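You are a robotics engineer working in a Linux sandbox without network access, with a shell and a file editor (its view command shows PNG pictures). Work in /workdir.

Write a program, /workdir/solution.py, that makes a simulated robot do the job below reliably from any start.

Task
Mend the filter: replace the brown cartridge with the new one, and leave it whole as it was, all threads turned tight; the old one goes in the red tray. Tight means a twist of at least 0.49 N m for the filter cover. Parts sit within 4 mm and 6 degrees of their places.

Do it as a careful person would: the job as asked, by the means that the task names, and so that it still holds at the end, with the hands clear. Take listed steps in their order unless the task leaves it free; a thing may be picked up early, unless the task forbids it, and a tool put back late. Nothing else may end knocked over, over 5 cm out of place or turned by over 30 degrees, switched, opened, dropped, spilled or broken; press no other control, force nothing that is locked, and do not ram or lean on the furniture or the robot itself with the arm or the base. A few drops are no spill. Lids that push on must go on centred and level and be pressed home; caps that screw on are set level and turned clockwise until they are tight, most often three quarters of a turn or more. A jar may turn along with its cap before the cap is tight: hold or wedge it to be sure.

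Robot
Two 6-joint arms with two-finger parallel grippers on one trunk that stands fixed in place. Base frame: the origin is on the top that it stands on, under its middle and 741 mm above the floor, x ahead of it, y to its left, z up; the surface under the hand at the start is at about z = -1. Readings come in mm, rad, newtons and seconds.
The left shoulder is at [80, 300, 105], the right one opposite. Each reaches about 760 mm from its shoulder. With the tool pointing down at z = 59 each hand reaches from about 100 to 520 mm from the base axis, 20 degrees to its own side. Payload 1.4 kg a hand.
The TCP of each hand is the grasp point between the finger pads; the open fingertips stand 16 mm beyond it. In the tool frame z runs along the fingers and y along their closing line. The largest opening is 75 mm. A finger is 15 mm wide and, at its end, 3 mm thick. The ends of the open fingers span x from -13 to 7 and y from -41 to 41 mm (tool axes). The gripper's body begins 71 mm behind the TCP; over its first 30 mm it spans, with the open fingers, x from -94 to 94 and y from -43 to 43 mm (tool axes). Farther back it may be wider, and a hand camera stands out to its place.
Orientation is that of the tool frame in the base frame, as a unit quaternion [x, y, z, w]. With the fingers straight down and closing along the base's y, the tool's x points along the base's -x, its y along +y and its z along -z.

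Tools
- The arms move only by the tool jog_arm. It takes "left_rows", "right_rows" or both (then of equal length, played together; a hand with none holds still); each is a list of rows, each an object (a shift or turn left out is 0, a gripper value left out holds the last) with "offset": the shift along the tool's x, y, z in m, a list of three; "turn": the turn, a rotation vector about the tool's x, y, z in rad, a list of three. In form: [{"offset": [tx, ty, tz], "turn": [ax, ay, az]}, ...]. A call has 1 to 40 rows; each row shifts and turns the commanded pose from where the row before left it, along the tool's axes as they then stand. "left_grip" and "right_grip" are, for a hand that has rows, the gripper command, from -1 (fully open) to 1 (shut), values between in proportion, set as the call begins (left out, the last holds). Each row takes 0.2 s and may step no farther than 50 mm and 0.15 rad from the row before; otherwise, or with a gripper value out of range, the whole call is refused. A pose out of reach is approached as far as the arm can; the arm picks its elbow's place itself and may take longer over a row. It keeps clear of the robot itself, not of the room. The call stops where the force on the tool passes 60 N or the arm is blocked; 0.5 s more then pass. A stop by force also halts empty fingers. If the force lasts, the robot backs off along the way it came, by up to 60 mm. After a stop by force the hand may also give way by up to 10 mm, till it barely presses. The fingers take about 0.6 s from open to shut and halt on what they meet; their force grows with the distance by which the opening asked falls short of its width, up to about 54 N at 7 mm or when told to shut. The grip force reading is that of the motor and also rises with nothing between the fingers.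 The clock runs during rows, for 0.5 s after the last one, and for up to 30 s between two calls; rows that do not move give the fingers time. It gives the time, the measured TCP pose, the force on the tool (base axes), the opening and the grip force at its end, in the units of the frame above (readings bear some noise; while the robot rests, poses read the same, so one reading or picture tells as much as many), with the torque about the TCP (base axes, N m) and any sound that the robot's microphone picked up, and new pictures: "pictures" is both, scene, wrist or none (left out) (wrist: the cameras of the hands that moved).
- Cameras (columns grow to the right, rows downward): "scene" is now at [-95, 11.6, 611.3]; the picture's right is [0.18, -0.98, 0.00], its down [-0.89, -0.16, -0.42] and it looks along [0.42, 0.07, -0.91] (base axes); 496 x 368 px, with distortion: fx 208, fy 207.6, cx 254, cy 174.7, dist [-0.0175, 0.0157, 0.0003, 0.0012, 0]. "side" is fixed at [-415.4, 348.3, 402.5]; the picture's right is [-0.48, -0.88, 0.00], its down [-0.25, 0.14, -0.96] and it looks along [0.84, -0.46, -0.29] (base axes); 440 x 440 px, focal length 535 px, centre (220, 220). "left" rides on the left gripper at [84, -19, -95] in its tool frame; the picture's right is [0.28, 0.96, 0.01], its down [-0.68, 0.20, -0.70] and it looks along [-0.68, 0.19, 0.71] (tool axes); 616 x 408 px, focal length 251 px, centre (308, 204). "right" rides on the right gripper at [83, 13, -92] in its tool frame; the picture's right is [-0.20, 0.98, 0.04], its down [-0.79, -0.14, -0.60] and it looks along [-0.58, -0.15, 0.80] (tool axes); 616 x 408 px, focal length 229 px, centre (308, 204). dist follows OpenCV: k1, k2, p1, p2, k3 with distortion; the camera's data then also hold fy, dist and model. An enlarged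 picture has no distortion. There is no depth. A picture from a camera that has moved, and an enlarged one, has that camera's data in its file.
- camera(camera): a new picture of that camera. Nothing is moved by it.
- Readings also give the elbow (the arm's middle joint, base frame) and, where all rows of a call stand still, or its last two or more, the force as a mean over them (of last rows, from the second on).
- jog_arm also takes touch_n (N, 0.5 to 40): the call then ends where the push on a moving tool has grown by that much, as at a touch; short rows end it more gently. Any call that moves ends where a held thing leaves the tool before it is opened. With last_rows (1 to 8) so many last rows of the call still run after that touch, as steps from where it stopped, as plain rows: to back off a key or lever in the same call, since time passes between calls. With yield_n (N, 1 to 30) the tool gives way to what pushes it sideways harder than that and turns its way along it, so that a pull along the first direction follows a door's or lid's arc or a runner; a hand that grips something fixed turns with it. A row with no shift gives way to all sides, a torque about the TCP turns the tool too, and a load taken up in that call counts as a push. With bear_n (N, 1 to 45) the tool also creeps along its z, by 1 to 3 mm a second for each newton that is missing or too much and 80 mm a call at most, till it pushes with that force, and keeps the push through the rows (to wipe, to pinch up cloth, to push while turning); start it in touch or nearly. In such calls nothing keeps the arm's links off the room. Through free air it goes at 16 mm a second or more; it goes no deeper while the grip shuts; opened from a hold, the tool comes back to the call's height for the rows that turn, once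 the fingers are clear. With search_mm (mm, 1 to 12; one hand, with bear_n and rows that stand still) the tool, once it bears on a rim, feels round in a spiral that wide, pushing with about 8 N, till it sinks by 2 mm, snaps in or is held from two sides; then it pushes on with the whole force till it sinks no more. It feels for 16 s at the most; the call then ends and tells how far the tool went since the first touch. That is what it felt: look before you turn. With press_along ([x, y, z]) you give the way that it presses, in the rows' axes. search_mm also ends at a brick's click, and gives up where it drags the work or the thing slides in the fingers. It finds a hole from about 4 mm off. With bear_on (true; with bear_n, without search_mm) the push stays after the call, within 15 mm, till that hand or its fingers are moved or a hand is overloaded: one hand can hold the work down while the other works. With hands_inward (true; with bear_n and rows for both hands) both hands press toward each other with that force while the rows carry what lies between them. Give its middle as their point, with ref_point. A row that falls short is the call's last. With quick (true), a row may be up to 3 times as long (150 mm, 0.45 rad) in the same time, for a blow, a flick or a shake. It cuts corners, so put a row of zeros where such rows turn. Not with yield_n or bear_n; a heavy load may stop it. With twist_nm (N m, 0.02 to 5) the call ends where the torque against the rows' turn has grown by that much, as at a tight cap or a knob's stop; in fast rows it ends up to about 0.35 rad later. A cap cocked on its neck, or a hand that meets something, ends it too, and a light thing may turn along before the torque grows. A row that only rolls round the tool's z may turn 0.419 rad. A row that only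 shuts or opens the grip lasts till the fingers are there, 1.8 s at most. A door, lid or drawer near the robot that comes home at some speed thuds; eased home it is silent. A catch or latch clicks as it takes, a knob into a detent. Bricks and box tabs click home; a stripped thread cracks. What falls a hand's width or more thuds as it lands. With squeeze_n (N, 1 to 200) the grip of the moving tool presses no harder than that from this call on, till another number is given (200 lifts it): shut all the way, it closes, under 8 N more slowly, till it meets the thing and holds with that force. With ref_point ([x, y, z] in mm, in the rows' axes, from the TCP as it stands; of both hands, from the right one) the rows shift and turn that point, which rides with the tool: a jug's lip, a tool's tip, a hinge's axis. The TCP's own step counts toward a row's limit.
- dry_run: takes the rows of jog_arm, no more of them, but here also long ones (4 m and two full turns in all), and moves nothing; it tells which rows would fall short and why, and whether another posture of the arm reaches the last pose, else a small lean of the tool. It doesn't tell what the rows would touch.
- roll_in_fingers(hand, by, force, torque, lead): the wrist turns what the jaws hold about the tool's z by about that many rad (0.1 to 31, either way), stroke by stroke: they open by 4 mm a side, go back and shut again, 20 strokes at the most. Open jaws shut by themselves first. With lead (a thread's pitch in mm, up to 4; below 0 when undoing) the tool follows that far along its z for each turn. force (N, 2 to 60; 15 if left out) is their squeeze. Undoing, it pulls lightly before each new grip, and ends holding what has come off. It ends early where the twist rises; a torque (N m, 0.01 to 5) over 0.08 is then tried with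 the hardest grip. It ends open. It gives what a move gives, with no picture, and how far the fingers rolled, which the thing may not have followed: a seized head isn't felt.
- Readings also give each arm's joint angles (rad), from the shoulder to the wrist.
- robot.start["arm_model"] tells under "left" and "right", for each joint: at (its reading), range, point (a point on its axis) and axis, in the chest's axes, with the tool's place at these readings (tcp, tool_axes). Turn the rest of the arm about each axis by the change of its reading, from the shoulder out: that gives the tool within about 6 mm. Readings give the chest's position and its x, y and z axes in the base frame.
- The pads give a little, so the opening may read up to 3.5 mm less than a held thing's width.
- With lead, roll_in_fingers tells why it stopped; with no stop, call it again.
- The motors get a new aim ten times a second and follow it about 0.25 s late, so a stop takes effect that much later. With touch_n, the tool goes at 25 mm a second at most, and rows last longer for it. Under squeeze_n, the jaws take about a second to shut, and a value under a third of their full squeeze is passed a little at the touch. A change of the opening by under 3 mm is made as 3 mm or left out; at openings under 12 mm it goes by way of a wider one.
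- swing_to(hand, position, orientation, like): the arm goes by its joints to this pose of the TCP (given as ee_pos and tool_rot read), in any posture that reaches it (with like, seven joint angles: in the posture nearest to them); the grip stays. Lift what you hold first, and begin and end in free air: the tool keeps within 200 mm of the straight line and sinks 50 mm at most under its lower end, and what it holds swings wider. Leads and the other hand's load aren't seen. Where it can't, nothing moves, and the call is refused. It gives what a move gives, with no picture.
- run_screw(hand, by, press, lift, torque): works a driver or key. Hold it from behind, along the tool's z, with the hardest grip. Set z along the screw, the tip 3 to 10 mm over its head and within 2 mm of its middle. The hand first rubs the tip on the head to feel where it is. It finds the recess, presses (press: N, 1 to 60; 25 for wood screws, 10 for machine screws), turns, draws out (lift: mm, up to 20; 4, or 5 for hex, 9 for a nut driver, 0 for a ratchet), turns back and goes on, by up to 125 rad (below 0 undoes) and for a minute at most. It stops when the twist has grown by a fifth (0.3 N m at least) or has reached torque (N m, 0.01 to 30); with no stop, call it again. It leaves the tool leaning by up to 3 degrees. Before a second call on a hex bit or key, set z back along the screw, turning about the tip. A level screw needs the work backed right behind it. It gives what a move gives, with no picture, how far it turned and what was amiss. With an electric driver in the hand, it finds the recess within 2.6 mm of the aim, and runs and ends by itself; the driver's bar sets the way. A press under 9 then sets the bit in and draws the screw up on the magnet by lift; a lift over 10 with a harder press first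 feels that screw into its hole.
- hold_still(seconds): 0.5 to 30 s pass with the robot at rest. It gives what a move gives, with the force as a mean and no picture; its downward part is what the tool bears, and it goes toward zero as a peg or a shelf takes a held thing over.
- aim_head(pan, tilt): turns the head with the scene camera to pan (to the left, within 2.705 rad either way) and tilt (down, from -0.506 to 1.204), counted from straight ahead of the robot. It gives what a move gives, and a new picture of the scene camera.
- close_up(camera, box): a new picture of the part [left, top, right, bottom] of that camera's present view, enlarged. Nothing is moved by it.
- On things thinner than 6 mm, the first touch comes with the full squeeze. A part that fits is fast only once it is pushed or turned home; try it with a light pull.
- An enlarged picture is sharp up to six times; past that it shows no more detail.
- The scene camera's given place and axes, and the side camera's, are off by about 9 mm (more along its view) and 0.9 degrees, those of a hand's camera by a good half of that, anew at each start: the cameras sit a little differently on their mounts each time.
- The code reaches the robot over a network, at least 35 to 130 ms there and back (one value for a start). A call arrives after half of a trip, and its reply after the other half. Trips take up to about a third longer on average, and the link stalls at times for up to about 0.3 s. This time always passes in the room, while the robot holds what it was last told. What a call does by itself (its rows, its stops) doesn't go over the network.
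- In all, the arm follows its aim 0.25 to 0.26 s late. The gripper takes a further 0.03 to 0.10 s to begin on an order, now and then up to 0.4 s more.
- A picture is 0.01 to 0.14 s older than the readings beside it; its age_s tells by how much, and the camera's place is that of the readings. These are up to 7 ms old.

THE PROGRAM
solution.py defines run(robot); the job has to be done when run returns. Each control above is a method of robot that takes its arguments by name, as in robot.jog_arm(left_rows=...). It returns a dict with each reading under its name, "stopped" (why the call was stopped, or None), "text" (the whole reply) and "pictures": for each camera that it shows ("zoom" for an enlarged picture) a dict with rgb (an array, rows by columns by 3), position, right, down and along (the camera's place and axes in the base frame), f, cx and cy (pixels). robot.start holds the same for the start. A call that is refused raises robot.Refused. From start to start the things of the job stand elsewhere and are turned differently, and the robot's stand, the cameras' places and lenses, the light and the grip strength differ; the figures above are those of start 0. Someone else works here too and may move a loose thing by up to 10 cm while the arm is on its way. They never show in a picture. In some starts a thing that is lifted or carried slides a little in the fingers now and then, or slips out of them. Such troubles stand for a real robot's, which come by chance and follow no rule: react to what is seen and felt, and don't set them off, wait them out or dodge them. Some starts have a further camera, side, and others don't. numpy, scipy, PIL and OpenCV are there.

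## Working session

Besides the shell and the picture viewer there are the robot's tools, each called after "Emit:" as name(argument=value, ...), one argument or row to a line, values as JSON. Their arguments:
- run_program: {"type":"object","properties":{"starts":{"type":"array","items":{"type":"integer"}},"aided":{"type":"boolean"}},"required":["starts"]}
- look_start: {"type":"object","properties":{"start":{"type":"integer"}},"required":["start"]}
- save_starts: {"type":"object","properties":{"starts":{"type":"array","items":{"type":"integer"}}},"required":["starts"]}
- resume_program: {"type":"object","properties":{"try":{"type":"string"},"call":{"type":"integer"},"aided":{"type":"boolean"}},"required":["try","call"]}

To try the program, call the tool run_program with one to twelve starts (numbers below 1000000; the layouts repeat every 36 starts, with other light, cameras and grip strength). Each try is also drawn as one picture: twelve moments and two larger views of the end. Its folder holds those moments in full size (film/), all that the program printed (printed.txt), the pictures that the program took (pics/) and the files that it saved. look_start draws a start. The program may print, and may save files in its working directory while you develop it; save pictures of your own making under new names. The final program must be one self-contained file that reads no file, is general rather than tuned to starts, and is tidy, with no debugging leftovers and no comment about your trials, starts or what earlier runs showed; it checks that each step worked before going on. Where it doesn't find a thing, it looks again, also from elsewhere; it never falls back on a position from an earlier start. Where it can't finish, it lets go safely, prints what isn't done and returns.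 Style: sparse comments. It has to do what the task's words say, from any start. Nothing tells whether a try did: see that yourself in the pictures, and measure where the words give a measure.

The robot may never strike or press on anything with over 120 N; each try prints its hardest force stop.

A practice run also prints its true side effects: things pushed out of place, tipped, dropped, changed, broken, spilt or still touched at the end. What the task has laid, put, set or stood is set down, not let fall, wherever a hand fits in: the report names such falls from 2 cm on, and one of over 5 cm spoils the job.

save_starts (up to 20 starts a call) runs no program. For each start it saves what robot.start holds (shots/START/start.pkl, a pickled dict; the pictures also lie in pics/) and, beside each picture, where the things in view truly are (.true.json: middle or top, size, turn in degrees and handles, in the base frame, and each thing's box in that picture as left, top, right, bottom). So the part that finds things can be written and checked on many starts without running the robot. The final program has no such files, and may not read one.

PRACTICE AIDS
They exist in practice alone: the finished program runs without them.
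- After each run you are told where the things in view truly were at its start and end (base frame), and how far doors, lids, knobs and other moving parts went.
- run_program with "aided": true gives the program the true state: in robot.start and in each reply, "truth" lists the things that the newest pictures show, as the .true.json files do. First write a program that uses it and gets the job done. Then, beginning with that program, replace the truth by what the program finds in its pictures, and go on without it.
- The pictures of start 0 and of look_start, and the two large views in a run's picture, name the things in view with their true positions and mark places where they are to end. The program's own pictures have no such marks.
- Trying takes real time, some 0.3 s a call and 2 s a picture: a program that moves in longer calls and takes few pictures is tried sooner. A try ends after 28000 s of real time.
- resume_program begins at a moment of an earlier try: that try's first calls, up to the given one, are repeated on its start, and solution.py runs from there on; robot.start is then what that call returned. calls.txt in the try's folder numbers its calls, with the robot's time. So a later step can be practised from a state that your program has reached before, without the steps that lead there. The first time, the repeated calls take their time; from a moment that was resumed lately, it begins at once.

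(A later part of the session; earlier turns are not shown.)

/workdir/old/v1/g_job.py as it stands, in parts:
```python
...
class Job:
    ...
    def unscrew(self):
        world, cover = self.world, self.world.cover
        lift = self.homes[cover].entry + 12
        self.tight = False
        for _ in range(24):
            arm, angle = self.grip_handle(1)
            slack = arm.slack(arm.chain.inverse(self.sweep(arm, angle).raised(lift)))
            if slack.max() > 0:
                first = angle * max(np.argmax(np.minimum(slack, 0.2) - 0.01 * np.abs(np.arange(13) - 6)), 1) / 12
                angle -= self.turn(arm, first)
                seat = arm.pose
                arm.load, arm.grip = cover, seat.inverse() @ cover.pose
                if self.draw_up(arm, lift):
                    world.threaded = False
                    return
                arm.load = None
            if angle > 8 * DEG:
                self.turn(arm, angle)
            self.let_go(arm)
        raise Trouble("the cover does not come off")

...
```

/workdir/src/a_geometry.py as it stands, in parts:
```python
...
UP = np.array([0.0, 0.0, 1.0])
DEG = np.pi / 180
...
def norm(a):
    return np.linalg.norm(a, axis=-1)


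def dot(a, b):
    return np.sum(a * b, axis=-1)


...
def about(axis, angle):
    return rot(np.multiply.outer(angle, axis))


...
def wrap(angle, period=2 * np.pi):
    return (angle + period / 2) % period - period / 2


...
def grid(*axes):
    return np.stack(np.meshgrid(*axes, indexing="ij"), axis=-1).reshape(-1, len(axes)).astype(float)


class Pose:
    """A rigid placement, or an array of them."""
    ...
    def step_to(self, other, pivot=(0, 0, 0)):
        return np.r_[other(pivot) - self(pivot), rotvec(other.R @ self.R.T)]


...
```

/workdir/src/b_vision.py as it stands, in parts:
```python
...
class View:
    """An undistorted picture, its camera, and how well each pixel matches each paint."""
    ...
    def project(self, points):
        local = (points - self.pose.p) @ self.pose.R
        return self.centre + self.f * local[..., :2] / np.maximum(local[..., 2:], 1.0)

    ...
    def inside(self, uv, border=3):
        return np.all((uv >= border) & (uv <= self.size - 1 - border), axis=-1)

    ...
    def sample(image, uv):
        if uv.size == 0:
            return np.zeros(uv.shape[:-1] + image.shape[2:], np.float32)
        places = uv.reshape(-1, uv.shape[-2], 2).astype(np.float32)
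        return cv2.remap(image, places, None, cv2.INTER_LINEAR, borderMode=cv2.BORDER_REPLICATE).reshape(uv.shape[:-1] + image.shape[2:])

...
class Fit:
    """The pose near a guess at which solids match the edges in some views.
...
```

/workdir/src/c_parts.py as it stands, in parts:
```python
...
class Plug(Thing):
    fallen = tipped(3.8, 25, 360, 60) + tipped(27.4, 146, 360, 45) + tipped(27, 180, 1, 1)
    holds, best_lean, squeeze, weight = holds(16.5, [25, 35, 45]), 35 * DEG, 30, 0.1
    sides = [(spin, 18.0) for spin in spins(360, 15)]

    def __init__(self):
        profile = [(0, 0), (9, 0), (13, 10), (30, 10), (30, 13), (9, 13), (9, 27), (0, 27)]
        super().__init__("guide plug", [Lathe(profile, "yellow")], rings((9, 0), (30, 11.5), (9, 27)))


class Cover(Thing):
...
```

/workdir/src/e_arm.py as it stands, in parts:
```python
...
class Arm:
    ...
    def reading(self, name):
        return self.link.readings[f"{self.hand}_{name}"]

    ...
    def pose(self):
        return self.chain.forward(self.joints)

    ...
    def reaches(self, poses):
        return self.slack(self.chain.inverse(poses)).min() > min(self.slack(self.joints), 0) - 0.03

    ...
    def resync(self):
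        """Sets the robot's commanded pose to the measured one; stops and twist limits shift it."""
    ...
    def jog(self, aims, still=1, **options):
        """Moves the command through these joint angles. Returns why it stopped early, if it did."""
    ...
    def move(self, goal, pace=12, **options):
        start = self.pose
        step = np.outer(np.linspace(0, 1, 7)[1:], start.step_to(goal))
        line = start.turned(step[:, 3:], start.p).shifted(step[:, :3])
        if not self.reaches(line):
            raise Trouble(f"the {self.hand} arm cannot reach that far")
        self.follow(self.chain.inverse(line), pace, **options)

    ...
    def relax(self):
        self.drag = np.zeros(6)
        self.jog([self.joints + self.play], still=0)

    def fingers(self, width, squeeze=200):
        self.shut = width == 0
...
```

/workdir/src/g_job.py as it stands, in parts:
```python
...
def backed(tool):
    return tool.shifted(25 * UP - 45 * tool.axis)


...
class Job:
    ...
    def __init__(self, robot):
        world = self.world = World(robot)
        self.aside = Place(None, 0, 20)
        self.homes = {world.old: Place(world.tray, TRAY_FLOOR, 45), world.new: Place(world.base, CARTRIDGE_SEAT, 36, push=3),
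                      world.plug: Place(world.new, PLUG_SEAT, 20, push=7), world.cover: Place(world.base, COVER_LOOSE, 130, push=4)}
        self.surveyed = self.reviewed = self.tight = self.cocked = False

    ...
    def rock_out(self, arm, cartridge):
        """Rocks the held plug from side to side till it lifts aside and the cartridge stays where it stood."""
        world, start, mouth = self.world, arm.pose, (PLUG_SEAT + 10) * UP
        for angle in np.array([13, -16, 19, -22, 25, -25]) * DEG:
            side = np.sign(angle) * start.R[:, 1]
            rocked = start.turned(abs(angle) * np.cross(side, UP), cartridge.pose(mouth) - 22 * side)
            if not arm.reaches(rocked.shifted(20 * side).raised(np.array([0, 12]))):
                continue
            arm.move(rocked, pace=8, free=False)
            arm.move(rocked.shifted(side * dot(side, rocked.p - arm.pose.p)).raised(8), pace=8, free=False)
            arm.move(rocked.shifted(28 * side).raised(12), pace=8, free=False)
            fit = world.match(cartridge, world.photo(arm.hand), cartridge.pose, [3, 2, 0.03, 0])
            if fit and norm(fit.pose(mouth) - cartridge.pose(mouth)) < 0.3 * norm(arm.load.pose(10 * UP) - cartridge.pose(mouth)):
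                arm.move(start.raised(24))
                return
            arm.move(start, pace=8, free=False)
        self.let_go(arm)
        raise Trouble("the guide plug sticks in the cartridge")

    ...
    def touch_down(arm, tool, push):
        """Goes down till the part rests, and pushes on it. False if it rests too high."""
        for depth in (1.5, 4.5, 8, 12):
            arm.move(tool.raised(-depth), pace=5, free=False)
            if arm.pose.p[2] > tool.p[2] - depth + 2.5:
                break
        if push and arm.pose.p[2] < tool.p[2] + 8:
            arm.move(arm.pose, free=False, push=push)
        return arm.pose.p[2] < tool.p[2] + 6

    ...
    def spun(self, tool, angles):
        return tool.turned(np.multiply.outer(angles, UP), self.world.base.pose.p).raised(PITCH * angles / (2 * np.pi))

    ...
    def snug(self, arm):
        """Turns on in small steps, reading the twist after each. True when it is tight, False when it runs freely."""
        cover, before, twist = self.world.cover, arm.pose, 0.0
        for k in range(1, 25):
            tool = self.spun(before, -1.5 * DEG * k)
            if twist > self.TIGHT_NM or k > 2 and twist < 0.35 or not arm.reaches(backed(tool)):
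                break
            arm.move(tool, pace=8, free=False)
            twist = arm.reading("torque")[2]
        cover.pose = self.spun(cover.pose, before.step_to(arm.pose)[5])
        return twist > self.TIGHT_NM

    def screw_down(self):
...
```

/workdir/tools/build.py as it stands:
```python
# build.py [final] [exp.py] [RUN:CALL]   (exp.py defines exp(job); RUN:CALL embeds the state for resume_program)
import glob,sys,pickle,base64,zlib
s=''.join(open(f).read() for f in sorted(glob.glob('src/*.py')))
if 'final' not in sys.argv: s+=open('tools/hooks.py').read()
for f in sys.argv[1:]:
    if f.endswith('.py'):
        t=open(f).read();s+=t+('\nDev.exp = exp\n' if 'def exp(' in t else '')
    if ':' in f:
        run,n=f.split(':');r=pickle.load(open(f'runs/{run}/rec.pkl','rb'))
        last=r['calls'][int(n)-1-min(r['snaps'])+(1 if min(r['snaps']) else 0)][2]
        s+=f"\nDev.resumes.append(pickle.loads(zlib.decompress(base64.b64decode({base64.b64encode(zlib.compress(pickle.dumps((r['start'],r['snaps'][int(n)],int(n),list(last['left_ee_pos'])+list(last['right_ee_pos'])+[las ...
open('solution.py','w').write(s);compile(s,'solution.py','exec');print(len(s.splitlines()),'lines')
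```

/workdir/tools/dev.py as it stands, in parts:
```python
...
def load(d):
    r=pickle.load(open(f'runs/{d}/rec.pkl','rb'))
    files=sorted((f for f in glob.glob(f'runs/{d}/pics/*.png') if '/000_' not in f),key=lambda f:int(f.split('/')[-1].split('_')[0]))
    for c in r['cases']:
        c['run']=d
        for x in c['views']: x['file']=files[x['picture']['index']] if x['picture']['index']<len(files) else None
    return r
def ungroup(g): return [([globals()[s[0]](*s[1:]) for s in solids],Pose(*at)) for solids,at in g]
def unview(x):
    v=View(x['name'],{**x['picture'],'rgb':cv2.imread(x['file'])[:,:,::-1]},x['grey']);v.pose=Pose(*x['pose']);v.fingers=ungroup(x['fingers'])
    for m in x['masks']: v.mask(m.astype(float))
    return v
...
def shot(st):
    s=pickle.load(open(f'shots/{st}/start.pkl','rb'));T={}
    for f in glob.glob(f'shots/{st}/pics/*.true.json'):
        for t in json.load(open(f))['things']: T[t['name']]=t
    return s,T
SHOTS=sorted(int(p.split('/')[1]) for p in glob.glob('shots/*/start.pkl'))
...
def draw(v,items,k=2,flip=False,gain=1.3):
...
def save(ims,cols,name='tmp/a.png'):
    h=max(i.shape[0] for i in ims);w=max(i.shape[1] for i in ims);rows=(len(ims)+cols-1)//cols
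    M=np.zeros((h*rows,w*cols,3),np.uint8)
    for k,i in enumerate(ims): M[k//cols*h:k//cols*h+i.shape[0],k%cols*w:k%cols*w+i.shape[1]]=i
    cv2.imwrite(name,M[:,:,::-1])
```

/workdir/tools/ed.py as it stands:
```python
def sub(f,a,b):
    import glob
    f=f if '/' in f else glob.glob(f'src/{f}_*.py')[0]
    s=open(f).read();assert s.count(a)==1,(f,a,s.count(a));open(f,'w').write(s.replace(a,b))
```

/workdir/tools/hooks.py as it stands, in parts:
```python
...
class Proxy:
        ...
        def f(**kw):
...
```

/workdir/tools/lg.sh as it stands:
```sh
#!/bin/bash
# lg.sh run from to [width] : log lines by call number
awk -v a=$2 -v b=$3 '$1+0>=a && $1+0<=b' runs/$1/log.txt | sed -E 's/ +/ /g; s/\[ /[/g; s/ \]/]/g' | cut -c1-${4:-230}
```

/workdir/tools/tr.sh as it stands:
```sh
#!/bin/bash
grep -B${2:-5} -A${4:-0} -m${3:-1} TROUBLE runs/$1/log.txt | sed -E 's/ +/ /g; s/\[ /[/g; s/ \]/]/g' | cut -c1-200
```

```bash
cd /workdir && python3 - <<'E'
exec(open('tools/ed.py').read())
sub('g','''if fit and norm(fit.pose(mouth) - cartridge.pose(mouth)) < 0.3 * norm(arm.load.pose(10 * UP) - cartridge.pose(mouth)):''','''if fit and dot(side, arm.load.centre - fit.pose(mouth)) > 14:''')
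sub('e','''        self.drag = np.zeros(6)
        self.jog([self.joints + self.play], still=0)
''','''        self.jog([self.joints + self.play], still=0)
        self.resync()
''')
sub('g','''            arm.move(arm.pose, free=False, push=push)
''','''            seat = arm.pose
            for force in [push] if push < 10 else [push / 2, push, 4]:
                arm.move(seat, free=False, push=force)
''')
sub('g','PLUG_SEAT, 20, push=7','PLUG_SEAT, 20, push=24')
sub('c','35 * DEG, 30, 0.1','35 * DEG, 45, 0.1')
sub('g','''        cover, before, twist = self.world.cover, arm.pose, 0.0
        for k in range(1, 25):
            tool = self.spun(before, -1.5 * DEG * k)
            if twist > self.TIGHT_NM or k > 2 and twist < 0.35 or not arm.reaches(backed(tool)):
                break
            arm.move(tool, pace=8, free=False)
            twist = arm.reading("torque")[2]
        cover.pose = self.spun(cover.pose, before.step_to(arm.pose)[5])
        return twist > self.TIGHT_NM
''','''        cover, before, width, twist, tight = self.world.cover, arm.pose, arm.width, 0.0, False
        for k in range(1, 25):
            tool = self.spun(before, -1.5 * DEG * k)
            if tight or k > 2 and twist < 0.35 or not arm.reaches(backed(tool)):
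                break
            arm.move(tool, pace=8, free=False)
            twist, pried = arm.reading("torque")[2], arm.width > width + 4
            tight = twist > self.TIGHT_NM * (0.75 if pried else 1)
        cover.pose = self.spun(cover.pose, before.step_to(arm.pose)[5])
        return tight
''')
E
python3 tools/build.py
```

```text
1830 lines
```

Emit:
run_program(
  starts=[73,74,76,77,79,80,82,83,88,89,90,47],
  aided=true,
)

```text
start 73: the program ran to its end; ended at 1012 s after 602 calls; force stops 0; side effects: none; picture: runs/023_start73/film.png
truly, at the start (base frame, mm): cartridge middle [175.0, -46.0, 60.0], turned -39.0 degrees; yellow guide plug middle [334.0, 109.0, 146.0], turned -88.0 degrees; filter cover middle [334.0, 109.0, 109.0], turned -88.0 degrees; brown cartridge middle [334.0, 109.0, 80.0], turned -88.0 degrees; scrap top [252.0, 315.0, 1.0], turned -109.0 degrees; red tray middle [252.0, 315.0, 15.0], turned -109.0 degrees; leaflet middle [628.0, 240.0, 130.0], turned -90.0 degrees
truly, at the end (base frame, mm): cartridge middle [335.0, 108.0, 80.0], turned -40.0 degrees; yellow guide plug middle [336.0, 107.0, 146.0], turned -74.0 degrees; filter cover middle [334.0, 109.0, 109.0], turned -30.0 degrees; brown cartridge middle [254.0, 314.0, 64.0], turned -28.0 degrees; scrap top [252.0, 315.0, 1.0], turned -109.0 degrees; red tray middle [252.0, 315.0, 15.0], turned -109.0 degrees; leaflet middle [628.0, 240.0, 130.0], turned -90.0 degrees
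The filter is mended.

start 74: the program ran to its end; ended at 993 s after 610 calls; force stops 0; side effects: none; picture: runs/023_start74/film.png
truly, at the start (base frame, mm): cartridge middle [381.0, -235.0, 56.0], turned 31.0 degrees; yellow guide plug middle [353.0, 6.0, 142.0], turned -86.0 degrees; filter cover middle [353.0, 6.0, 105.0], turned -86.0 degrees; brown cartridge middle [353.0, 6.0, 76.0], turned -86.0 degrees; scrap top [397.0, 287.0, -3.0], turned -113.0 degrees; red tray middle [397.0, 287.0, 11.0], turned -113.0 degrees; leaflet middle [582.0, -39.0, 126.0], turned -90.0 degrees
truly, at the end (base frame, mm): cartridge middle [354.0, 7.0, 76.0], turned 61.0 degrees; yellow guide plug middle [353.0, 6.0, 142.0], turned -91.0 degrees; filter cover middle [353.0, 6.0, 105.0], turned -31.0 degrees; brown cartridge middle [404.0, 285.0, 60.0], turned -33.0 degrees; scrap top [397.0, 287.0, -3.0], turned -113.0 degrees; red tray middle [397.0, 287.0, 11.0], turned -113.0 degrees; leaflet middle [582.0, -39.0, 126.0], turned -90.0 degrees
Mishap: the cover slipped out of the left hand.
The filter is mended.

start 76: the program ran to its end; ended at 985 s after 617 calls; force stops 0; side effects: none; picture: runs/023_start76/film.png
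truly, at the start (base frame, mm): cartridge middle [312.0, -192.0, 58.0], turned 48.0 degrees; yellow guide plug middle [348.0, -48.0, 144.0], turned -98.0 degrees; filter cover middle [348.0, -48.0, 107.0], turned -98.0 degrees; brown cartridge middle [348.0, -48.0, 78.0], turned -98.0 degrees; scrap top [199.0, 157.0, 0.0], turned -115.0 degrees; leaflet middle [521.0, -103.0, 128.0], turned -98.0 degrees; red tray middle [199.0, 157.0, 13.0], turned -115.0 degrees
truly, at the end (base frame, mm): cartridge middle [349.0, -48.0, 78.0], turned 78.0 degrees; yellow guide plug middle [349.0, -47.0, 144.0], turned -89.0 degrees; filter cover middle [348.0, -48.0, 107.0], turned -33.0 degrees; brown cartridge middle [202.0, 163.0, 62.0], turned -61.0 degrees; scrap top [199.0, 157.0, 0.0], turned -115.0 degrees; red tray middle [199.0, 157.0, 13.0], turned -115.0 degrees; leaflet middle [521.0, -103.0, 128.0], turned -98.0 degrees
The filter is mended.

start 77: the program ran to its end; ended at 924 s after 557 calls; force stops 0; side effects: none; picture: runs/023_start77/film.png
truly, at the start (base frame, mm): cartridge middle [233.0, -190.0, 58.0], turned -19.0 degrees; yellow guide plug middle [284.0, -46.0, 144.0], turned -93.0 degrees; filter cover middle [284.0, -46.0, 107.0], turned -93.0 degrees; brown cartridge middle [284.0, -46.0, 78.0], turned -93.0 degrees; scrap top [258.0, 225.0, -1.0], turned -85.0 degrees; red tray middle [258.0, 225.0, 13.0], turned -85.0 degrees; leaflet middle [509.0, -119.0, 128.0], turned -79.0 degrees
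truly, at the end (base frame, mm): cartridge middle [285.0, -46.0, 78.0], turned -4.0 degrees; yellow guide plug middle [285.0, -46.0, 144.0], turned -92.0 degrees; filter cover middle [284.0, -46.0, 107.0], turned -48.0 degrees; brown cartridge middle [263.0, 223.0, 62.0], turned -48.0 degrees; scrap top [258.0, 225.0, -1.0], turned -85.0 degrees; red tray middle [258.0, 225.0, 13.0], turned -85.0 degrees; leaflet middle [509.0, -119.0, 128.0], turned -79.0 degrees
The filter is mended.

start 79: the program ran to its end; ended at 953 s after 584 calls; force stops 0; side effects: none; picture: runs/023_start79/film.png
truly, at the start (base frame, mm): cartridge middle [162.0, -99.0, 59.0], turned -9.0 degrees; yellow guide plug middle [346.0, -65.0, 145.0], turned -96.0 degrees; filter cover middle [346.0, -65.0, 107.0], turned -96.0 degrees; brown cartridge middle [346.0, -65.0, 79.0], turned -96.0 degrees; scrap top [231.0, 166.0, 0.0], turned -101.0 degrees; red tray middle [231.0, 166.0, 14.0], turned -101.0 degrees; leaflet middle [605.0, -31.0, 129.0], turned -91.0 degrees
truly, at the end (base frame, mm): cartridge middle [347.0, -66.0, 79.0], turned 20.0 degrees; yellow guide plug middle [346.0, -67.0, 145.0], turned -88.0 degrees; filter cover middle [346.0, -65.0, 107.0], turned -44.0 degrees; brown cartridge middle [238.0, 169.0, 63.0], turned -74.0 degrees; scrap top [231.0, 166.0, 0.0], turned -101.0 degrees; red tray middle [231.0, 166.0, 14.0], turned -101.0 degrees; leaflet middle [605.0, -31.0, 129.0], turned -91.0 degrees
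The filter is mended.

start 80: the program ran to its end; ended at 953 s after 591 calls; force stops 0; side effects: none; picture: runs/023_start80/film.png
truly, at the start (base frame, mm): cartridge middle [140.0, -164.0, 53.0], turned -89.0 degrees; yellow guide plug middle [338.0, 7.0, 139.0], turned -90.0 degrees; filter cover middle [338.0, 7.0, 102.0], turned -90.0 degrees; brown cartridge middle [338.0, 7.0, 73.0], turned -90.0 degrees; scrap top [355.0, 210.0, -6.0], turned -91.0 degrees; red tray middle [355.0, 210.0, 8.0], turned -91.0 degrees; leaflet middle [606.0, -70.0, 123.0], turned -105.0 degrees
truly, at the end (base frame, mm): cartridge middle [339.0, 6.0, 73.0], turned -43.0 degrees; yellow guide plug middle [339.0, 7.0, 139.0], turned -91.0 degrees; filter cover middle [338.0, 7.0, 102.0], turned -34.0 degrees; brown cartridge middle [358.0, 209.0, 57.0], turned -59.0 degrees; scrap top [355.0, 210.0, -6.0], turned -91.0 degrees; red tray middle [355.0, 210.0, 8.0], turned -91.0 degrees; leaflet middle [606.0, -70.0, 123.0], turned -105.0 degrees
Mishap: the cover slipped out of the left hand.
The filter is mended.

start 82: the program ran to its end; ended at 923 s after 576 calls; force stops 0; side effects: none; picture: runs/023_start82/film.png
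truly, at the start (base frame, mm): cartridge middle [234.0, -201.0, 55.0], turned 98.0 degrees; yellow guide plug middle [339.0, -43.0, 141.0], turned -99.0 degrees; filter cover middle [339.0, -43.0, 104.0], turned -99.0 degrees; brown cartridge middle [339.0, -43.0, 75.0], turned -99.0 degrees; scrap top [345.0, 238.0, -3.0], turned -97.0 degrees; red tray middle [345.0, 238.0, 10.0], turned -97.0 degrees; leaflet middle [590.0, -169.0, 125.0], turned -116.0 degrees
truly, at the end (base frame, mm): cartridge middle [340.0, -42.0, 75.0], turned 106.0 degrees; yellow guide plug middle [341.0, -40.0, 141.0], turned -106.0 degrees; filter cover middle [339.0, -43.0, 104.0], turned -31.0 degrees; brown cartridge middle [352.0, 236.0, 59.0], turned -47.0 degrees; scrap top [345.0, 238.0, -3.0], turned -97.0 degrees; red tray middle [345.0, 238.0, 10.0], turned -97.0 degrees; leaflet middle [590.0, -169.0, 125.0], turned -116.0 degrees
The filter is mended.

start 83: the program ran to its end; ended at 902 s after 706 calls; force stops 0; side effects: none; picture: runs/023_start83/film.png
truly, at the start (base frame, mm): cartridge middle [238.0, -348.0, 62.0], turned 139.0 degrees; yellow guide plug middle [383.0, -165.0, 148.0], turned -81.0 degrees; filter cover middle [383.0, -165.0, 111.0], turned -81.0 degrees; brown cartridge middle [383.0, -165.0, 82.0], turned -81.0 degrees; scrap top [213.0, 103.0, 3.0], turned -73.0 degrees; leaflet middle [556.0, -89.0, 132.0], turned -83.0 degrees; red tray middle [213.0, 103.0, 17.0], turned -73.0 degrees
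truly, at the end (base frame, mm): cartridge middle [384.0, -164.0, 82.0], turned -161.0 degrees; yellow guide plug middle [384.0, -164.0, 148.0], turned -119.0 degrees; filter cover middle [379.0, 242.0, 80.0], turned 149.0 degrees; brown cartridge middle [216.0, 98.0, 66.0], turned -29.0 degrees; scrap top [213.0, 103.0, 3.0], turned -73.0 degrees; red tray middle [213.0, 103.0, 17.0], turned -73.0 degrees; leaflet middle [556.0, -89.0, 132.0], turned -83.0 degrees
Mishap: the old cartridge does not go down into its place.
Mishap: the old cartridge does not go down into its place.
Mishap: the old cartridge does not go down into its place.
Mishap: the old cartridge does not go down into its place.
Mishap: the left arm cannot reach that far.
Mishap: the left hand cannot bring the cover to its place.
Mishap: the left hand cannot bring the cover to its place.
Mishap: the left hand cannot bring the cover to its place.
Mishap: the left hand cannot bring the cover to its place.
Mishap: the left hand cannot bring the cover to its place.
Not done: the cover is not screwed on tight.

start 88: the program ran to its end; ended at 950 s after 564 calls; force stops 0; side effects: none; picture: runs/023_start88/film.png
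truly, at the start (base frame, mm): cartridge middle [292.0, -188.0, 61.0], turned 144.0 degrees; yellow guide plug middle [302.0, -73.0, 147.0], turned -104.0 degrees; filter cover middle [302.0, -73.0, 110.0], turned -104.0 degrees; brown cartridge middle [302.0, -73.0, 81.0], turned -104.0 degrees; scrap top [267.0, 138.0, 3.0], turned -119.0 degrees; red tray middle [267.0, 138.0, 16.0], turned -119.0 degrees; leaflet middle [581.0, -50.0, 131.0], turned -106.0 degrees
truly, at the end (base frame, mm): cartridge middle [303.0, -73.0, 81.0], turned 144.0 degrees; yellow guide plug middle [303.0, -75.0, 147.0], turned -89.0 degrees; filter cover middle [302.0, -73.0, 110.0], turned -45.0 degrees; brown cartridge middle [270.0, 136.0, 65.0], turned -74.0 degrees; scrap top [267.0, 138.0, 3.0], turned -119.0 degrees; red tray middle [267.0, 138.0, 16.0], turned -119.0 degrees; leaflet middle [581.0, -50.0, 131.0], turned -106.0 degrees
The filter is mended.

start 89: the program ran to its end; ended at 936 s after 571 calls; force stops 0; side effects: none; picture: runs/023_start89/film.png
truly, at the start (base frame, mm): cartridge middle [321.0, -106.0, 55.0], turned 44.0 degrees; yellow guide plug middle [370.0, 84.0, 141.0], turned -90.0 degrees; filter cover middle [370.0, 84.0, 104.0], turned -90.0 degrees; brown cartridge middle [370.0, 84.0, 75.0], turned -90.0 degrees; scrap top [331.0, 338.0, -3.0], turned -89.0 degrees; red tray middle [331.0, 338.0, 10.0], turned -89.0 degrees; leaflet middle [595.0, 165.0, 125.0], turned -91.0 degrees
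truly, at the end (base frame, mm): cartridge middle [371.0, 84.0, 75.0], turned 59.0 degrees; yellow guide plug middle [371.0, 85.0, 141.0], turned -89.0 degrees; filter cover middle [370.0, 84.0, 104.0], turned -30.0 degrees; brown cartridge middle [340.0, 336.0, 59.0], turned -30.0 degrees; scrap top [332.0, 338.0, -3.0], turned -89.0 degrees; red tray middle [332.0, 338.0, 10.0], turned -89.0 degrees; leaflet middle [595.0, 165.0, 125.0], turned -91.0 degrees
The filter is mended.

start 90: the program ran to its end; ended at 973 s after 600 calls; force stops 0; side effects: none; picture: runs/023_start90/film.png
truly, at the start (base frame, mm): cartridge middle [250.0, -77.0, 62.0], turned -157.0 degrees; yellow guide plug middle [364.0, 59.0, 148.0], turned -95.0 degrees; filter cover middle [364.0, 59.0, 111.0], turned -95.0 degrees; brown cartridge middle [364.0, 59.0, 82.0], turned -95.0 degrees; scrap top [259.0, 297.0, 3.0], turned -56.0 degrees; red tray middle [259.0, 297.0, 17.0], turned -56.0 degrees; leaflet middle [638.0, 133.0, 132.0], turned -103.0 degrees
truly, at the end (base frame, mm): cartridge middle [365.0, 58.0, 82.0], turned -157.0 degrees; yellow guide plug middle [365.0, 57.0, 148.0], turned -132.0 degrees; filter cover middle [364.0, 59.0, 111.0], turned -15.0 degrees; brown cartridge middle [266.0, 296.0, 66.0], turned -26.0 degrees; scrap top [259.0, 297.0, 3.0], turned -56.0 degrees; red tray middle [259.0, 297.0, 17.0], turned -56.0 degrees; leaflet middle [638.0, 133.0, 132.0], turned -103.0 degrees
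Mishap: the cover is not where it was.
Mishap: the cover is not where it was.
The filter is mended.

start 47: the program ran to its end; ended at 1041 s after 638 calls; force stops 0; side effects: none; picture: runs/023_start47/film.png
truly, at the start (base frame, mm): cartridge middle [238.0, -348.0, 62.0], turned 139.0 degrees; yellow guide plug middle [383.0, -165.0, 148.0], turned -81.0 degrees; filter cover middle [383.0, -165.0, 111.0], turned -81.0 degrees; brown cartridge middle [383.0, -165.0, 82.0], turned -81.0 degrees; scrap top [213.0, 103.0, 3.0], turned -73.0 degrees; leaflet middle [556.0, -89.0, 132.0], turned -83.0 degrees; red tray middle [213.0, 103.0, 17.0], turned -73.0 degrees
truly, at the end (base frame, mm): cartridge middle [384.0, -165.0, 82.0], turned -146.0 degrees; yellow guide plug middle [384.0, -165.0, 148.0], turned -89.0 degrees; filter cover middle [383.0, -165.0, 111.0], turned -150.0 degrees; brown cartridge middle [214.0, 106.0, 66.0], turned -29.0 degrees; scrap top [213.0, 103.0, 3.0], turned -73.0 degrees; red tray middle [213.0, 103.0, 17.0], turned -73.0 degrees; leaflet middle [556.0, -89.0, 132.0], turned -83.0 degrees
Mishap: the cover is not where it was.
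Mishap: the cover is not where it was.
The filter is mended.
```

```bash
cd /workdir; for s in 74 80; do tools/tr.sh 023_start$s 7 1 3 | cut -c1-150; done; echo; tools/tr.sh 023_start90 4 2 0 | cut -c1-170;  tools/tr.sh 023_start47 4 2 0 | cut -c1-170
```

```text
 188 372 follow> l[358 10 191] az-45 ln50 e[0.8 0.2 0.6]0.4 F[5 -2 4] Tz-0.13 w16 
 188 372 turn> 46 -> 45.5 T[353 5 115] y134 t0 
 188 372 comes_up left
 189 374 follow> l[355 13 203] az-45 ln49 e[-3.0 3.4 -6.2]1.3 F[-4 5 -7] Tz-0.05 w16 B[357 11 125] T[348 10 126] y135 t2 
 189 374 comes_up> True 
 190 376 follow> l[355 13 224] az-45 ln49 e[-2.5 2.9 -5.3]1.3 F[-4 4 -8] Tz0.03 w16 B[357 10 146] T[349 10 147] y135 t2 
 191 378 TEXT ['stopped in row 6 (left hand): the held thing left the tool; the commanded pose is now the measured one']
 191 378 TROUBLE the cover slipped out of the left hand
 191 378 withdraw left
 194 383 follow> l[301 302 300] az1 ln56 e[0.7 1.9 -0.2]1.1 F[2 -2 2] Tz0.03 w0 
 194 383 withdraw right
 184 360 follow> l[342 19 202] az-89 ln50 e[1.1 -0.0 -0.7]0.3 F[1 2 3] Tz-0.12 w48 
 185 362 follow> l[342 18 187] az-89 ln50 e[1.4 -0.4 -0.2]0.4 F[6 -2 3] Tz-0.08 w48 
 186 363 fingers> l 0 -> 15.6 force 57.9 at[340.1 18.1 187.4] 
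 187 366 follow> l[336 17 189] az-44 ln50 e[0.5 1.3 1.1]0.3 F[4 -2 2] Tz-0.13 w16 
 187 366 turn> 46 -> 45.6 T[337 7 112] y135 t0 
 187 366 comes_up left
 188 368 TEXT ['stopped in row 5 (left hand): the held thing left the tool; the commanded pose is now the measured one']
 188 368 TROUBLE the cover slipped out of the left hand
 188 368 withdraw left
 191 372 follow> l[315 39 271] az-43 ln53 e[1.0 0.9 0.3]0.2 F[1 0 -3] Tz-0.12 w0 
 192 375 follow> l[300 299 297] az-0 ln55 e[0.0 -1.2 -3.1]0.6 F[1 -2 3] Tz0.09 w0 

 379 591 match> cover left ok q0.67 L276 d[-3.1 1.0 0.0][0.4 0.2 -0.3] at[452.1 397.4 79.0] y-143 t0.3 T[432 407 80] y-163 t0 
 380 593 !! MOVED filter cover [432 407 80] -> [492 447 80] tilt 0
 380 593 follow> l[447 392 171] az37 ln45 e[-0.2 -1.2 -1.8]0.3 F[-1 1 3] Tz0.07 w48 
 381 593 match> cover left NO q0.14 L72 d[6.4 -2.6 4.9][0.3 0.4 -6.6] at[458.6 394.8 83.9] y-150 t0.7 T[492 447 80] y-163 t0 
 381 593 TROUBLE the cover is not where it was
--
 396 600 take cover
 396 600 grasp left cover
 397 608 follow> l[485 461 212] az-37 ln50 e[0.9 -0.3 1.3]0.3 F[-6 -7 -5] Tz0.07 w48 
 398 608 match> cover left NO q0.52 L216 d[-1.4 -1.8 0.3][0.8 -0.2 -1.2] at[515.2 433.9 79.6] y141 t0.8 T[492 447 80] y-163 t0 
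 398 608 TROUBLE the cover is not where it was
 437 671 follow> r[301 -300 301] az-1 ln55 e[0.9 -0.3 0.5]0.6 F[0 3 4] Tz-0.12 w48 
 437 671 grasp left cover
 438 676 follow> l[345 -141 243] az-30 ln60 e[-1.0 0.5 -0.3]0.2 F[-2 7 -4] Tz-0.08 w48 
 439 676 match> cover left NO q0.59 L240 d[1.5 0.6 1.3][-0.5 0.3 0.9] at[389.4 -164.8 120.6] y151 t0.5 T[383 -165 120] y-29 t0 
 439 676 TROUBLE the cover is not where it was
--
 449 683 screw_down 
 449 683 grasp left cover
 450 688 follow> l[349 -142 244] az-29 ln60 e[2.8 0.0 0.8]0.3 F[-2 8 -4] Tz-0.11 w48 
 451 688 match> cover left NO q0.58 L236 d[1.2 0.5 1.4][-0.5 0.3 1.0] at[389.1 -164.9 120.7] y152 t0.6 T[383 -165 120] y-29 t0 
 451 688 TROUBLE the cover is not where it was
```

```bash
cd /workdir && tools/tr.sh 023_start83 16 1 0 | cut -c1-170; grep -n "TROUBLE" runs/023_start83/log.txt | cut -c1-100
```

```text
 294 498 follow> r[217 98 132] az75 ln43 e[-0.2 -0.4 -1.5]0.2 F[-0 0 -6] Tz-0.01 w53 B[219 103 91] T[214 100 88] y-29 t1 
 295 500 follow> r[217 99 157] az75 ln43 e[0.0 0.1 0.0]0.2 F[-1 0 -5] Tz-0.02 w53 B[219 103 117] T[214 100 113] y-29 t1 
 295 500 line_up right
 296 500 match> old cartridge right ok q1.00 L178 d[0.2 -0.3 0.0][0.0 0.0 0.0] at[219.1 103.1 116.6] y150 t0.2 T[214 100 113] y-29 t1 
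 297 500 match> red tray right NO q1.00 L142 d[-1.0 3.3 2.5][0.3 1.2 0.4] at[217.8 106.6 15.1] y17 t0.7 T[213 103 17] y-73 t0 
 298 500 match> red tray scene ok q1.00 L556 d[0.0 0.0 -0.2][0.0 -0.1 0.0] at[218.8 103.4 12.4] y17 t0.8 T[213 103 17] y-73 t0 
 299 502 follow> r[218 98 147] az75 ln44 e[0.7 -0.8 0.0]0.3 F[3 4 1] Tz0.08 w53 B[220 103 106] T[215 100 103] y-30 t1 
 299 502 descend right
 300 503 follow> r[218 99 131] az75 ln43 e[0.8 0.3 0.1]0.3 F[0 1 2] Tz0.02 w53 B[220 104 90] T[215 101 87] y-30 t1 
 301 505 follow> r[217 99 114] az75 ln44 e[0.1 0.2 -0.1]0.1 F[1 0 1] Tz-0.11 w53 B[219 104 73] T[215 101 71] y-29 t0 
 301 505 descend> True 
 301 505 touch_down right
 302 506 follow> r[220 105 109] az75 ln45 e[2.3 5.5 8.7]1.6 F[1 -1 4] Tz-0.04 w53 B[222 110 69] T[217 108 66] y-29 t1 
 302 506 touch_down> False 
 303 508 follow> r[217 99 132] az75 ln43 e[-0.0 0.4 -1.2]0.2 F[1 -1 -5] Tz-0.09 w53 B[219 104 91] T[214 101 88] y-29 t1 
 304 510 follow> r[217 99 156] az75 ln43 e[-0.1 0.1 -0.8]0.1 F[0 0 -6] Tz-0.05 w53 B[219 103 116] T[214 101 112] y-29 t1 
 304 510 TROUBLE the old cartridge does not go down into its place
381: 304  510    TROUBLE the old cartridge does not go down into its place
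439: 349  558    TROUBLE the old cartridge does not go down into its place
545: 431  644    TROUBLE the old cartridge does not go down into its place
606: 473  690    TROUBLE the old cartridge does not go down into its place
796: 642  856     TROUBLE the left arm cannot reach that far
807: 653  867    TROUBLE the left hand cannot bring the cover to its place
816: 662  870    TROUBLE the left hand cannot bring the cover to its place
825: 671  873    TROUBLE the left hand cannot bring the cover to its place
834: 680  876    TROUBLE the left hand cannot bring the cover to its place
843: 689  879    TROUBLE the left hand cannot bring the cover to its place
863: 703  897    TROUBLE the cover is not where it was
```

```bash
cd /workdir && grep "take_stock>" runs/023*/log.txt | sed -E 's/ +/ /g' | cut -c6-150; tools/lg.sh 023_start83 626 706 165 | grep -v "scene ok" | head -40; tools/lg.sh 023_start74 195 212 150 | grep -v "scene ok" | head -12
```

```text
023_start47/log.txt: 38 70 take_stock> base[389.8 -165.1 -2.3] L[0.2 0.5 -0.2 -1.9 0.2 -5.5] R[-0.1 0.2 -0.2 -0.7 0.9 -0.2] T[383 -165 111] y-81 
023_start73/log.txt: 38 72 take_stock> base[335.4 104.4 0.0] L[0.5 -0.5 -0.1 0.2 0.3 0.0] R[-1.1 0.9 0.4 2.8 2.1 -2.1] T[334 109 109] y-88 t0 
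023_start74/log.txt: 38 67 take_stock> base[362.1 5.8 -5.6] L[0.1 0.1 -0.4 -1.3 0.5 -2.6] R[-1.0 0.2 -0.4 -0.1 -0.1 0.4] T[353 6 105] y-86 t0 
023_start76/log.txt: 38 67 take_stock> base[350.5 -48.9 -4.5] L[0.5 0.3 -0.3 0.2 2.4 -0.2] R[-0.1 0.0 -0.1 0.3 0.9 -2.3] T[348 -48 107] y-98 t0 
023_start77/log.txt: 38 69 take_stock> base[286.8 -41.8 -4.7] L[-1.0 0.7 -0.1 1.6 1.9 -3.1] R[1.6 0.3 -0.4 -1.5 3.2 -1.3] T[284 -46 107] y-93 t0 
023_start79/log.txt: 38 68 take_stock> base[343.2 -68.8 -2.4] L[1.0 -0.2 0.2 -0.5 0.6 -1.4] R[-2.7 1.0 0.3 4.1 -0.4 1.9] T[346 -65 107] y-96 t0 
023_start80/log.txt: 38 67 take_stock> base[341.2 11.5 -9.7] L[-0.8 0.4 -0.2 0.8 -0.0 -4.6] R[0.2 -0.1 -0.4 -0.7 -0.0 1.6] T[338 7 102] y-90 t0 
023_start82/log.txt: 38 66 take_stock> base[352.6 -39.3 -5.7] L[-1.4 0.1 -0.4 -0.8 0.1 -1.6] R[0.5 -0.3 -0.4 -3.0 1.5 2.4] T[339 -43 104] y-99 t0
023_start83/log.txt: 38 68 take_stock> base[389.2 -165.7 -2.5] L[0.3 0.5 -0.3 -1.9 0.3 -5.2] R[-0.1 0.3 -0.1 -0.6 0.9 -0.2] T[383 -165 111] y-81 
023_start88/log.txt: 38 69 take_stock> base[306.2 -74.5 -0.6] L[-0.5 -0.1 0.1 -0.4 -0.9 -0.9] R[-1.5 0.3 -0.3 1.3 -0.3 0.1] T[302 -73 110] y-104 
023_start89/log.txt: 38 67 take_stock> base[380.2 79.5 -8.0] L[0.3 -0.5 -0.1 -2.7 -0.4 0.4] R[-2.5 0.6 0.0 1.4 -2.0 -2.8] T[370 84 104] y-90 t0 
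023_start90/log.txt: 38 71 take_stock> base[380.2 49.3 0.2] L[0.7 -0.4 -0.6 -3.5 -0.6 0.7] R[-3.5 0.6 -0.1 1.4 -1.9 -2.4] T[364 59 111] y-95 t0 
 630 834 carry cover
 630 834 take cover
 630 834 grasp left cover
 631 837 fingers> l 48 -> 47.9 force 0.2 at[300.3 297.9 303.9] 
 632 839 follow> l[343 252 203] az-16 ln66 e[1.8 0.8 4.9]0.8 F[2 2 3] Tz0.09 w48 
 633 839 match> cover left ok q0.80 L284 d[4.6 1.3 -1.5][-0.1 -0.2 2.2] at[394.6 238.7 77.0] y-14 t0.4 T[381 238 80] y164 t0 
 634 842 follow> l[386 241 169] az-14 ln66 e[1.0 -0.5 1.8]0.6 F[-0 1 2] Tz-0.13 w48 
 635 842 match> cover left ok q0.96 L206 d[-1.1 1.2 1.2][0.3 0.4 0.4] at[393.4 239.9 78.2] y-14 t0.2 T[381 238 80] y164 t0 
 636 843 follow> l[385 241 155] az-14 ln65 e[0.7 -0.8 1.8]0.4 F[-0 1 3] Tz-0.1 w48 
 637 845 fingers> l 0 -> 15.7 force 56.9 at[385.4 240.9 155.2] 
 638 846 follow> l[386 241 173] az-14 ln66 e[1.0 0.1 0.6]0.4 F[1 1 -6] Tz-0.06 w16 B[395 240 96] T[383 238 98] y166 t0 
 639 848 follow> l[385 240 190] az-14 ln66 e[-0.3 -0.8 -0.6]0.1 F[-0 1 -7] Tz0.03 w16 B[393 239 113] T[382 238 115] y166 t0 
 639 848 put left
 640 856 follow> l[382 -155 340] az-60 ln65 e[-1.6 4.4 1.7]0.3 F[-5 8 -10] Tz0.1 w15 B[386 -162 263] T[380 -159 254] y120 t1 
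 640 856 line_up left
 641 856 match> cover left ok q0.87 L206 d[3.4 -3.8 -3.3][-2.8 -1.5 1.4] at[389.9 -165.5 259.3] y-59 t3.0 T[380 -160 253] y120 t1 
 642 856 match> cover scene NO q0.26 L244 d[-5.8 2.4 -0.3][1.7 2.8 -0.2] at[384.0 -163.0 259.0] y-59 t1.7 T[380 -160 253] y120 t1 
 642 856 match> cover scene NO q0.27 L230 d[-0.8 -4.4 -0.3][-1.6 -0.1 -0.2] at[380.7 -155.2 258.1] y-59 t7.6 T[380 -160 253] y120 t1 
 642 856 match> cover scene NO q0.09 L82 d[-0.8 0.5 -0.2][0.2 0.4 -0.0] at[397.2 -179.2 263.6] y-58 t14.6 T[380 -160 253] y120 t1 
 642 856 match> cover scene NO q0.09 L72 d[-0.6 -1.7 -0.4][-0.9 0.1 0.1] at[371.9 -136.7 261.0] y-59 t21.3 T[380 -160 253] y120 t1 
 642 856 match> cover scene NO q0.16 L148 d[0.8 0.1 0.1][0.1 -0.7 0.2] at[406.9 -193.8 272.4] y-58 t28.2 T[380 -160 253] y120 t1 
 642 856 TROUBLE the left arm cannot reach that far
 642 856 withdraw left
 644 859 follow> l[382 -155 339] az-60 ln65 e[-0.2 0.1 -2.5]0.1 F[-4 5 -7] Tz0.09 w15 B[390 -166 259] T[380 -160 253] y120 t1 
 645 866 follow> l[299 301 299] az0 ln55 e[-0.9 1.1 -0.8]0.4 F[2 -1 2] Tz-0.08 w15 B[297 303 218] T[278 298 216] y-179 t11 
 645 866 withdraw right
 646 867 review 
 653 867 carry cover
 653 867 put left
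 653 867 TROUBLE the left hand cannot bring the cover to its place
 653 867 withdraw left
 654 869 withdraw right
 655 870 review 
 662 870 carry cover
 662 870 put left
 662 870 TROUBLE the left hand cannot bring the cover to its place
 662 870 withdraw left
 663 872 withdraw right
 664 873 review 
 671 873 carry cover
 195 384 review 
 204 384 carry cover
 204 384 take cover
 204 384 grasp left cover
 205 388 fingers> l 48 -> 48.5 force 0.1 at[299.8 301.7 298.9] 
 206 391 follow> l[332 36 247] az-48 ln50 e[-1.7 -0.9 1.2]0.1 F[-2 4 -4] Tz0.07 w48 
 207 391 match> cover left ok q0.93 L380 d[1.6 -0.4 0.5][-0.5 -0.2 1.7] at[363.2 5.7 114.6] y133 t0.5 T[353 6 115] y133 t0 
 208 392 follow> l[357 10 209] az-48 ln51 e[-1.3 -1.3 1.3]0.8 F[1 1 3] Tz-0.09 w48 
 209 392 match> cover left ok q0.72 L288 d[-0.9 0.2 0.8][0.1 -0.0 0.2] at[362.3 5.9 115.4] y134 t0.4 T[353 6 115] y133 t0 
 210 394 follow> l[358 12 194] az-46 ln50 e[0.8 0.7 1.1]0.2 F[5 -2 2] Tz-0.06 w48 
 211 396 fingers> l 0 -> 15.5 force 59.0 at[357.4 11.2 194.7] 
 211 396 comes_up left
```

```bash
cd /workdir && python3 tools/cases.py '023*' "thing=='cover' and not held and 0.3<q<0.7" 9 60 | cut -c1-200
```

```text
('cover', 'scene', False) 1 old [0.31 0.31 0.31] new [0.31 0.31 0.31 0.31] shift [0. 0.]
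('cover', 'wrist', False) 9 old [0.52 0.57 0.64] new [0.52 0.57 0.64 0.67] shift [0. 0.]
```

View /workdir/tmp/a.png

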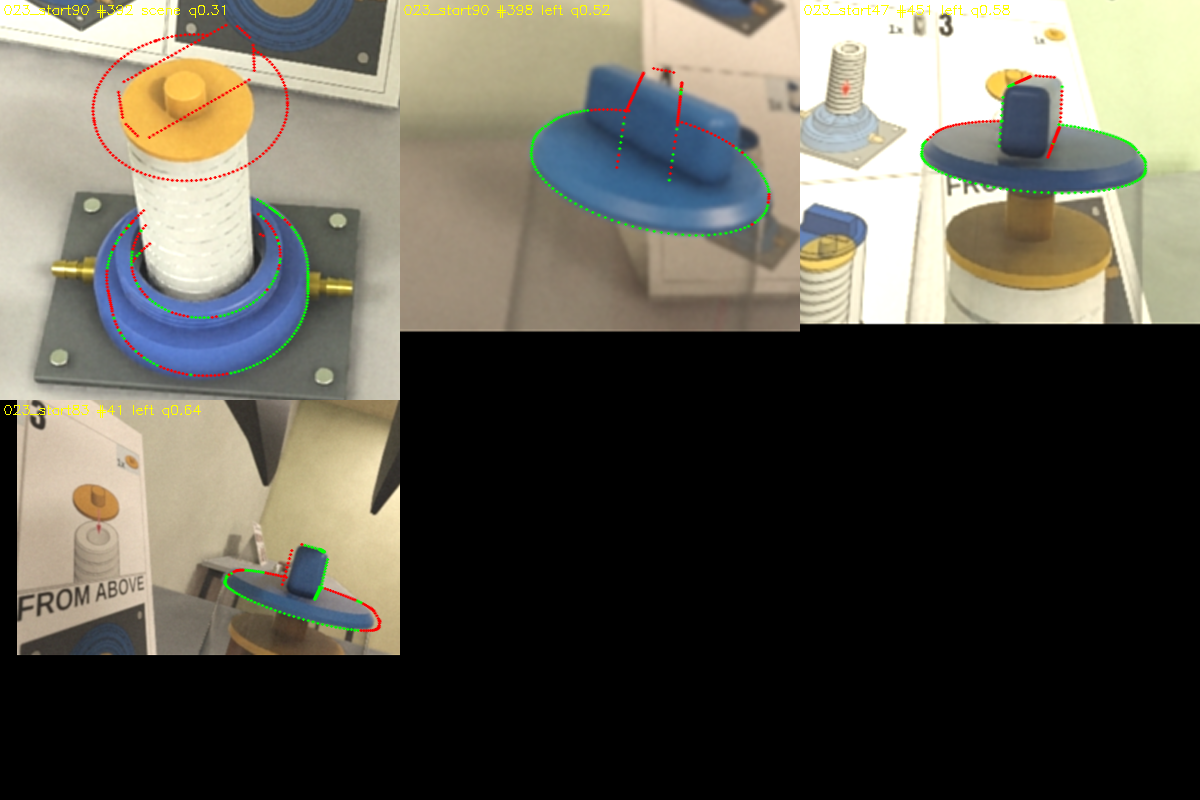

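```bash
cd /workdir && tools/lg.sh 023_start90 382 412 170 | grep "cover scene"; cat > tmp/y1.py <<'E'
exec(open('tools/dev.py').read())
cover=Cover();out=[];ims=[]
for d in sorted(glob.glob('runs/023*')+glob.glob('runs/017*')):
    seen=set()
    for c in load(d[5:])['cases']:
        if c['thing']=='cover' and c['views'][0]['name']=='scene' and c['ok'] and not c['held'] and c['truth'] and tuple(c['truth']['centre']) not in seen:
            seen.add(tuple(c['truth']['centre']))
            v=unview(c['views'][0]);pose=Pose(*c['pose']);others=ungroup(c['others'])
            err=wrap(pose.yaw-c['truth']['yaw']*DEG,np.pi)/DEG
            fits=[Fit([v],cover.solids,pose@Pose(R=about(UP,a*DEG)),[2,1,0.01,0.15],cover.middle,others) for a in range(0,180,20)]
            e=np.array([wrap(f.pose.yaw-c['truth']['yaw']*DEG,np.pi)/DEG for f in fits]);q=np.array([f.quality for f in fits])
            out.append((err,c['quality'],e[q.argmax()],q.max(),q[np.abs(e)>12].max()))
            if abs(err)>8: print(d,c['n'],c['truth']['centre'],np.array(out[-1]));ims.append(draw(v,[(cover.solids,pose)],1))
out=np.array(out);print(len(out),np.abs(out[:,2]).max(),np.sort(out[:,3]-out[:,4])[:8]);save(ims,3)
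E
python3 tmp/y1.py | cut -c1-200
cat > tmp/t1.py <<'E'
exec(open('tools/dev.py').read())
ims=[]
for st in SHOTS[:18]:
    s,T=shot(st);v=View('scene',s['pictures']['scene']);P=grid(np.arange(800,-250,-6),np.arange(750,-750,-6),[0]).reshape(175,250,3)
    uv=v.project(P);im=np.clip(View.sample(v.rgb,uv)*v.inside(uv)[...,None],0,255).astype(np.uint8)
    cv2.rectangle(im,(50,50),(200,123),(255,0,255),1);ims.append(im)
save(ims,6,'tmp/b.png')
E
python3 tmp/t1.py
```

```text
 391 600 match> cover scene NO q0.07 L64 d[-0.2 -2.7 -0.1][-0.0 -0.0 -0.0] at[452.0 391.8 78.9] y-46 t0.2 T[492 447 80] y-163 t0 
 392 600 match> cover scene NO q0.31 L286 d[-9.1 -0.3 -0.2][0.0 0.1 -0.0] at[353.0 43.2 118.9] y127 t0.3 T[492 447 80] y-163 t0 
 393 600 match> cover scene ok q0.86 L688 d[-0.1 -0.1 0.1][-0.0 -0.0 -0.0] at[516.6 435.7 79.3] y142 t0.2 T[492 447 80] y-163 t0 
 407 615 match> cover scene ok q0.86 L688 d[-0.1 -0.1 0.1][0.0 0.0 0.0] at[516.4 435.6 79.5] y-143 t0.1 T[492 447 80] y-163 t0 
runs/023_start74 7 [353.0, 6.0, 105.0] [8.91 0.84 8.11 0.85 0.84]
runs/023_start83 7 [383.0, -165.0, 111.0] [-15.1    0.82   2.48   0.86   0.78]
runs/023_start90 217 [432.0, 407.0, 80.0] [-84.31   0.87  -1.22   0.88   0.88]
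runs/023_start90 393 [492.0, 447.0, 80.0] [-54.55   0.86  -0.08   0.87   0.87]
46 14.697614201068465 [0.   0.   0.   0.   0.01 0.01 0.02 0.02]
```

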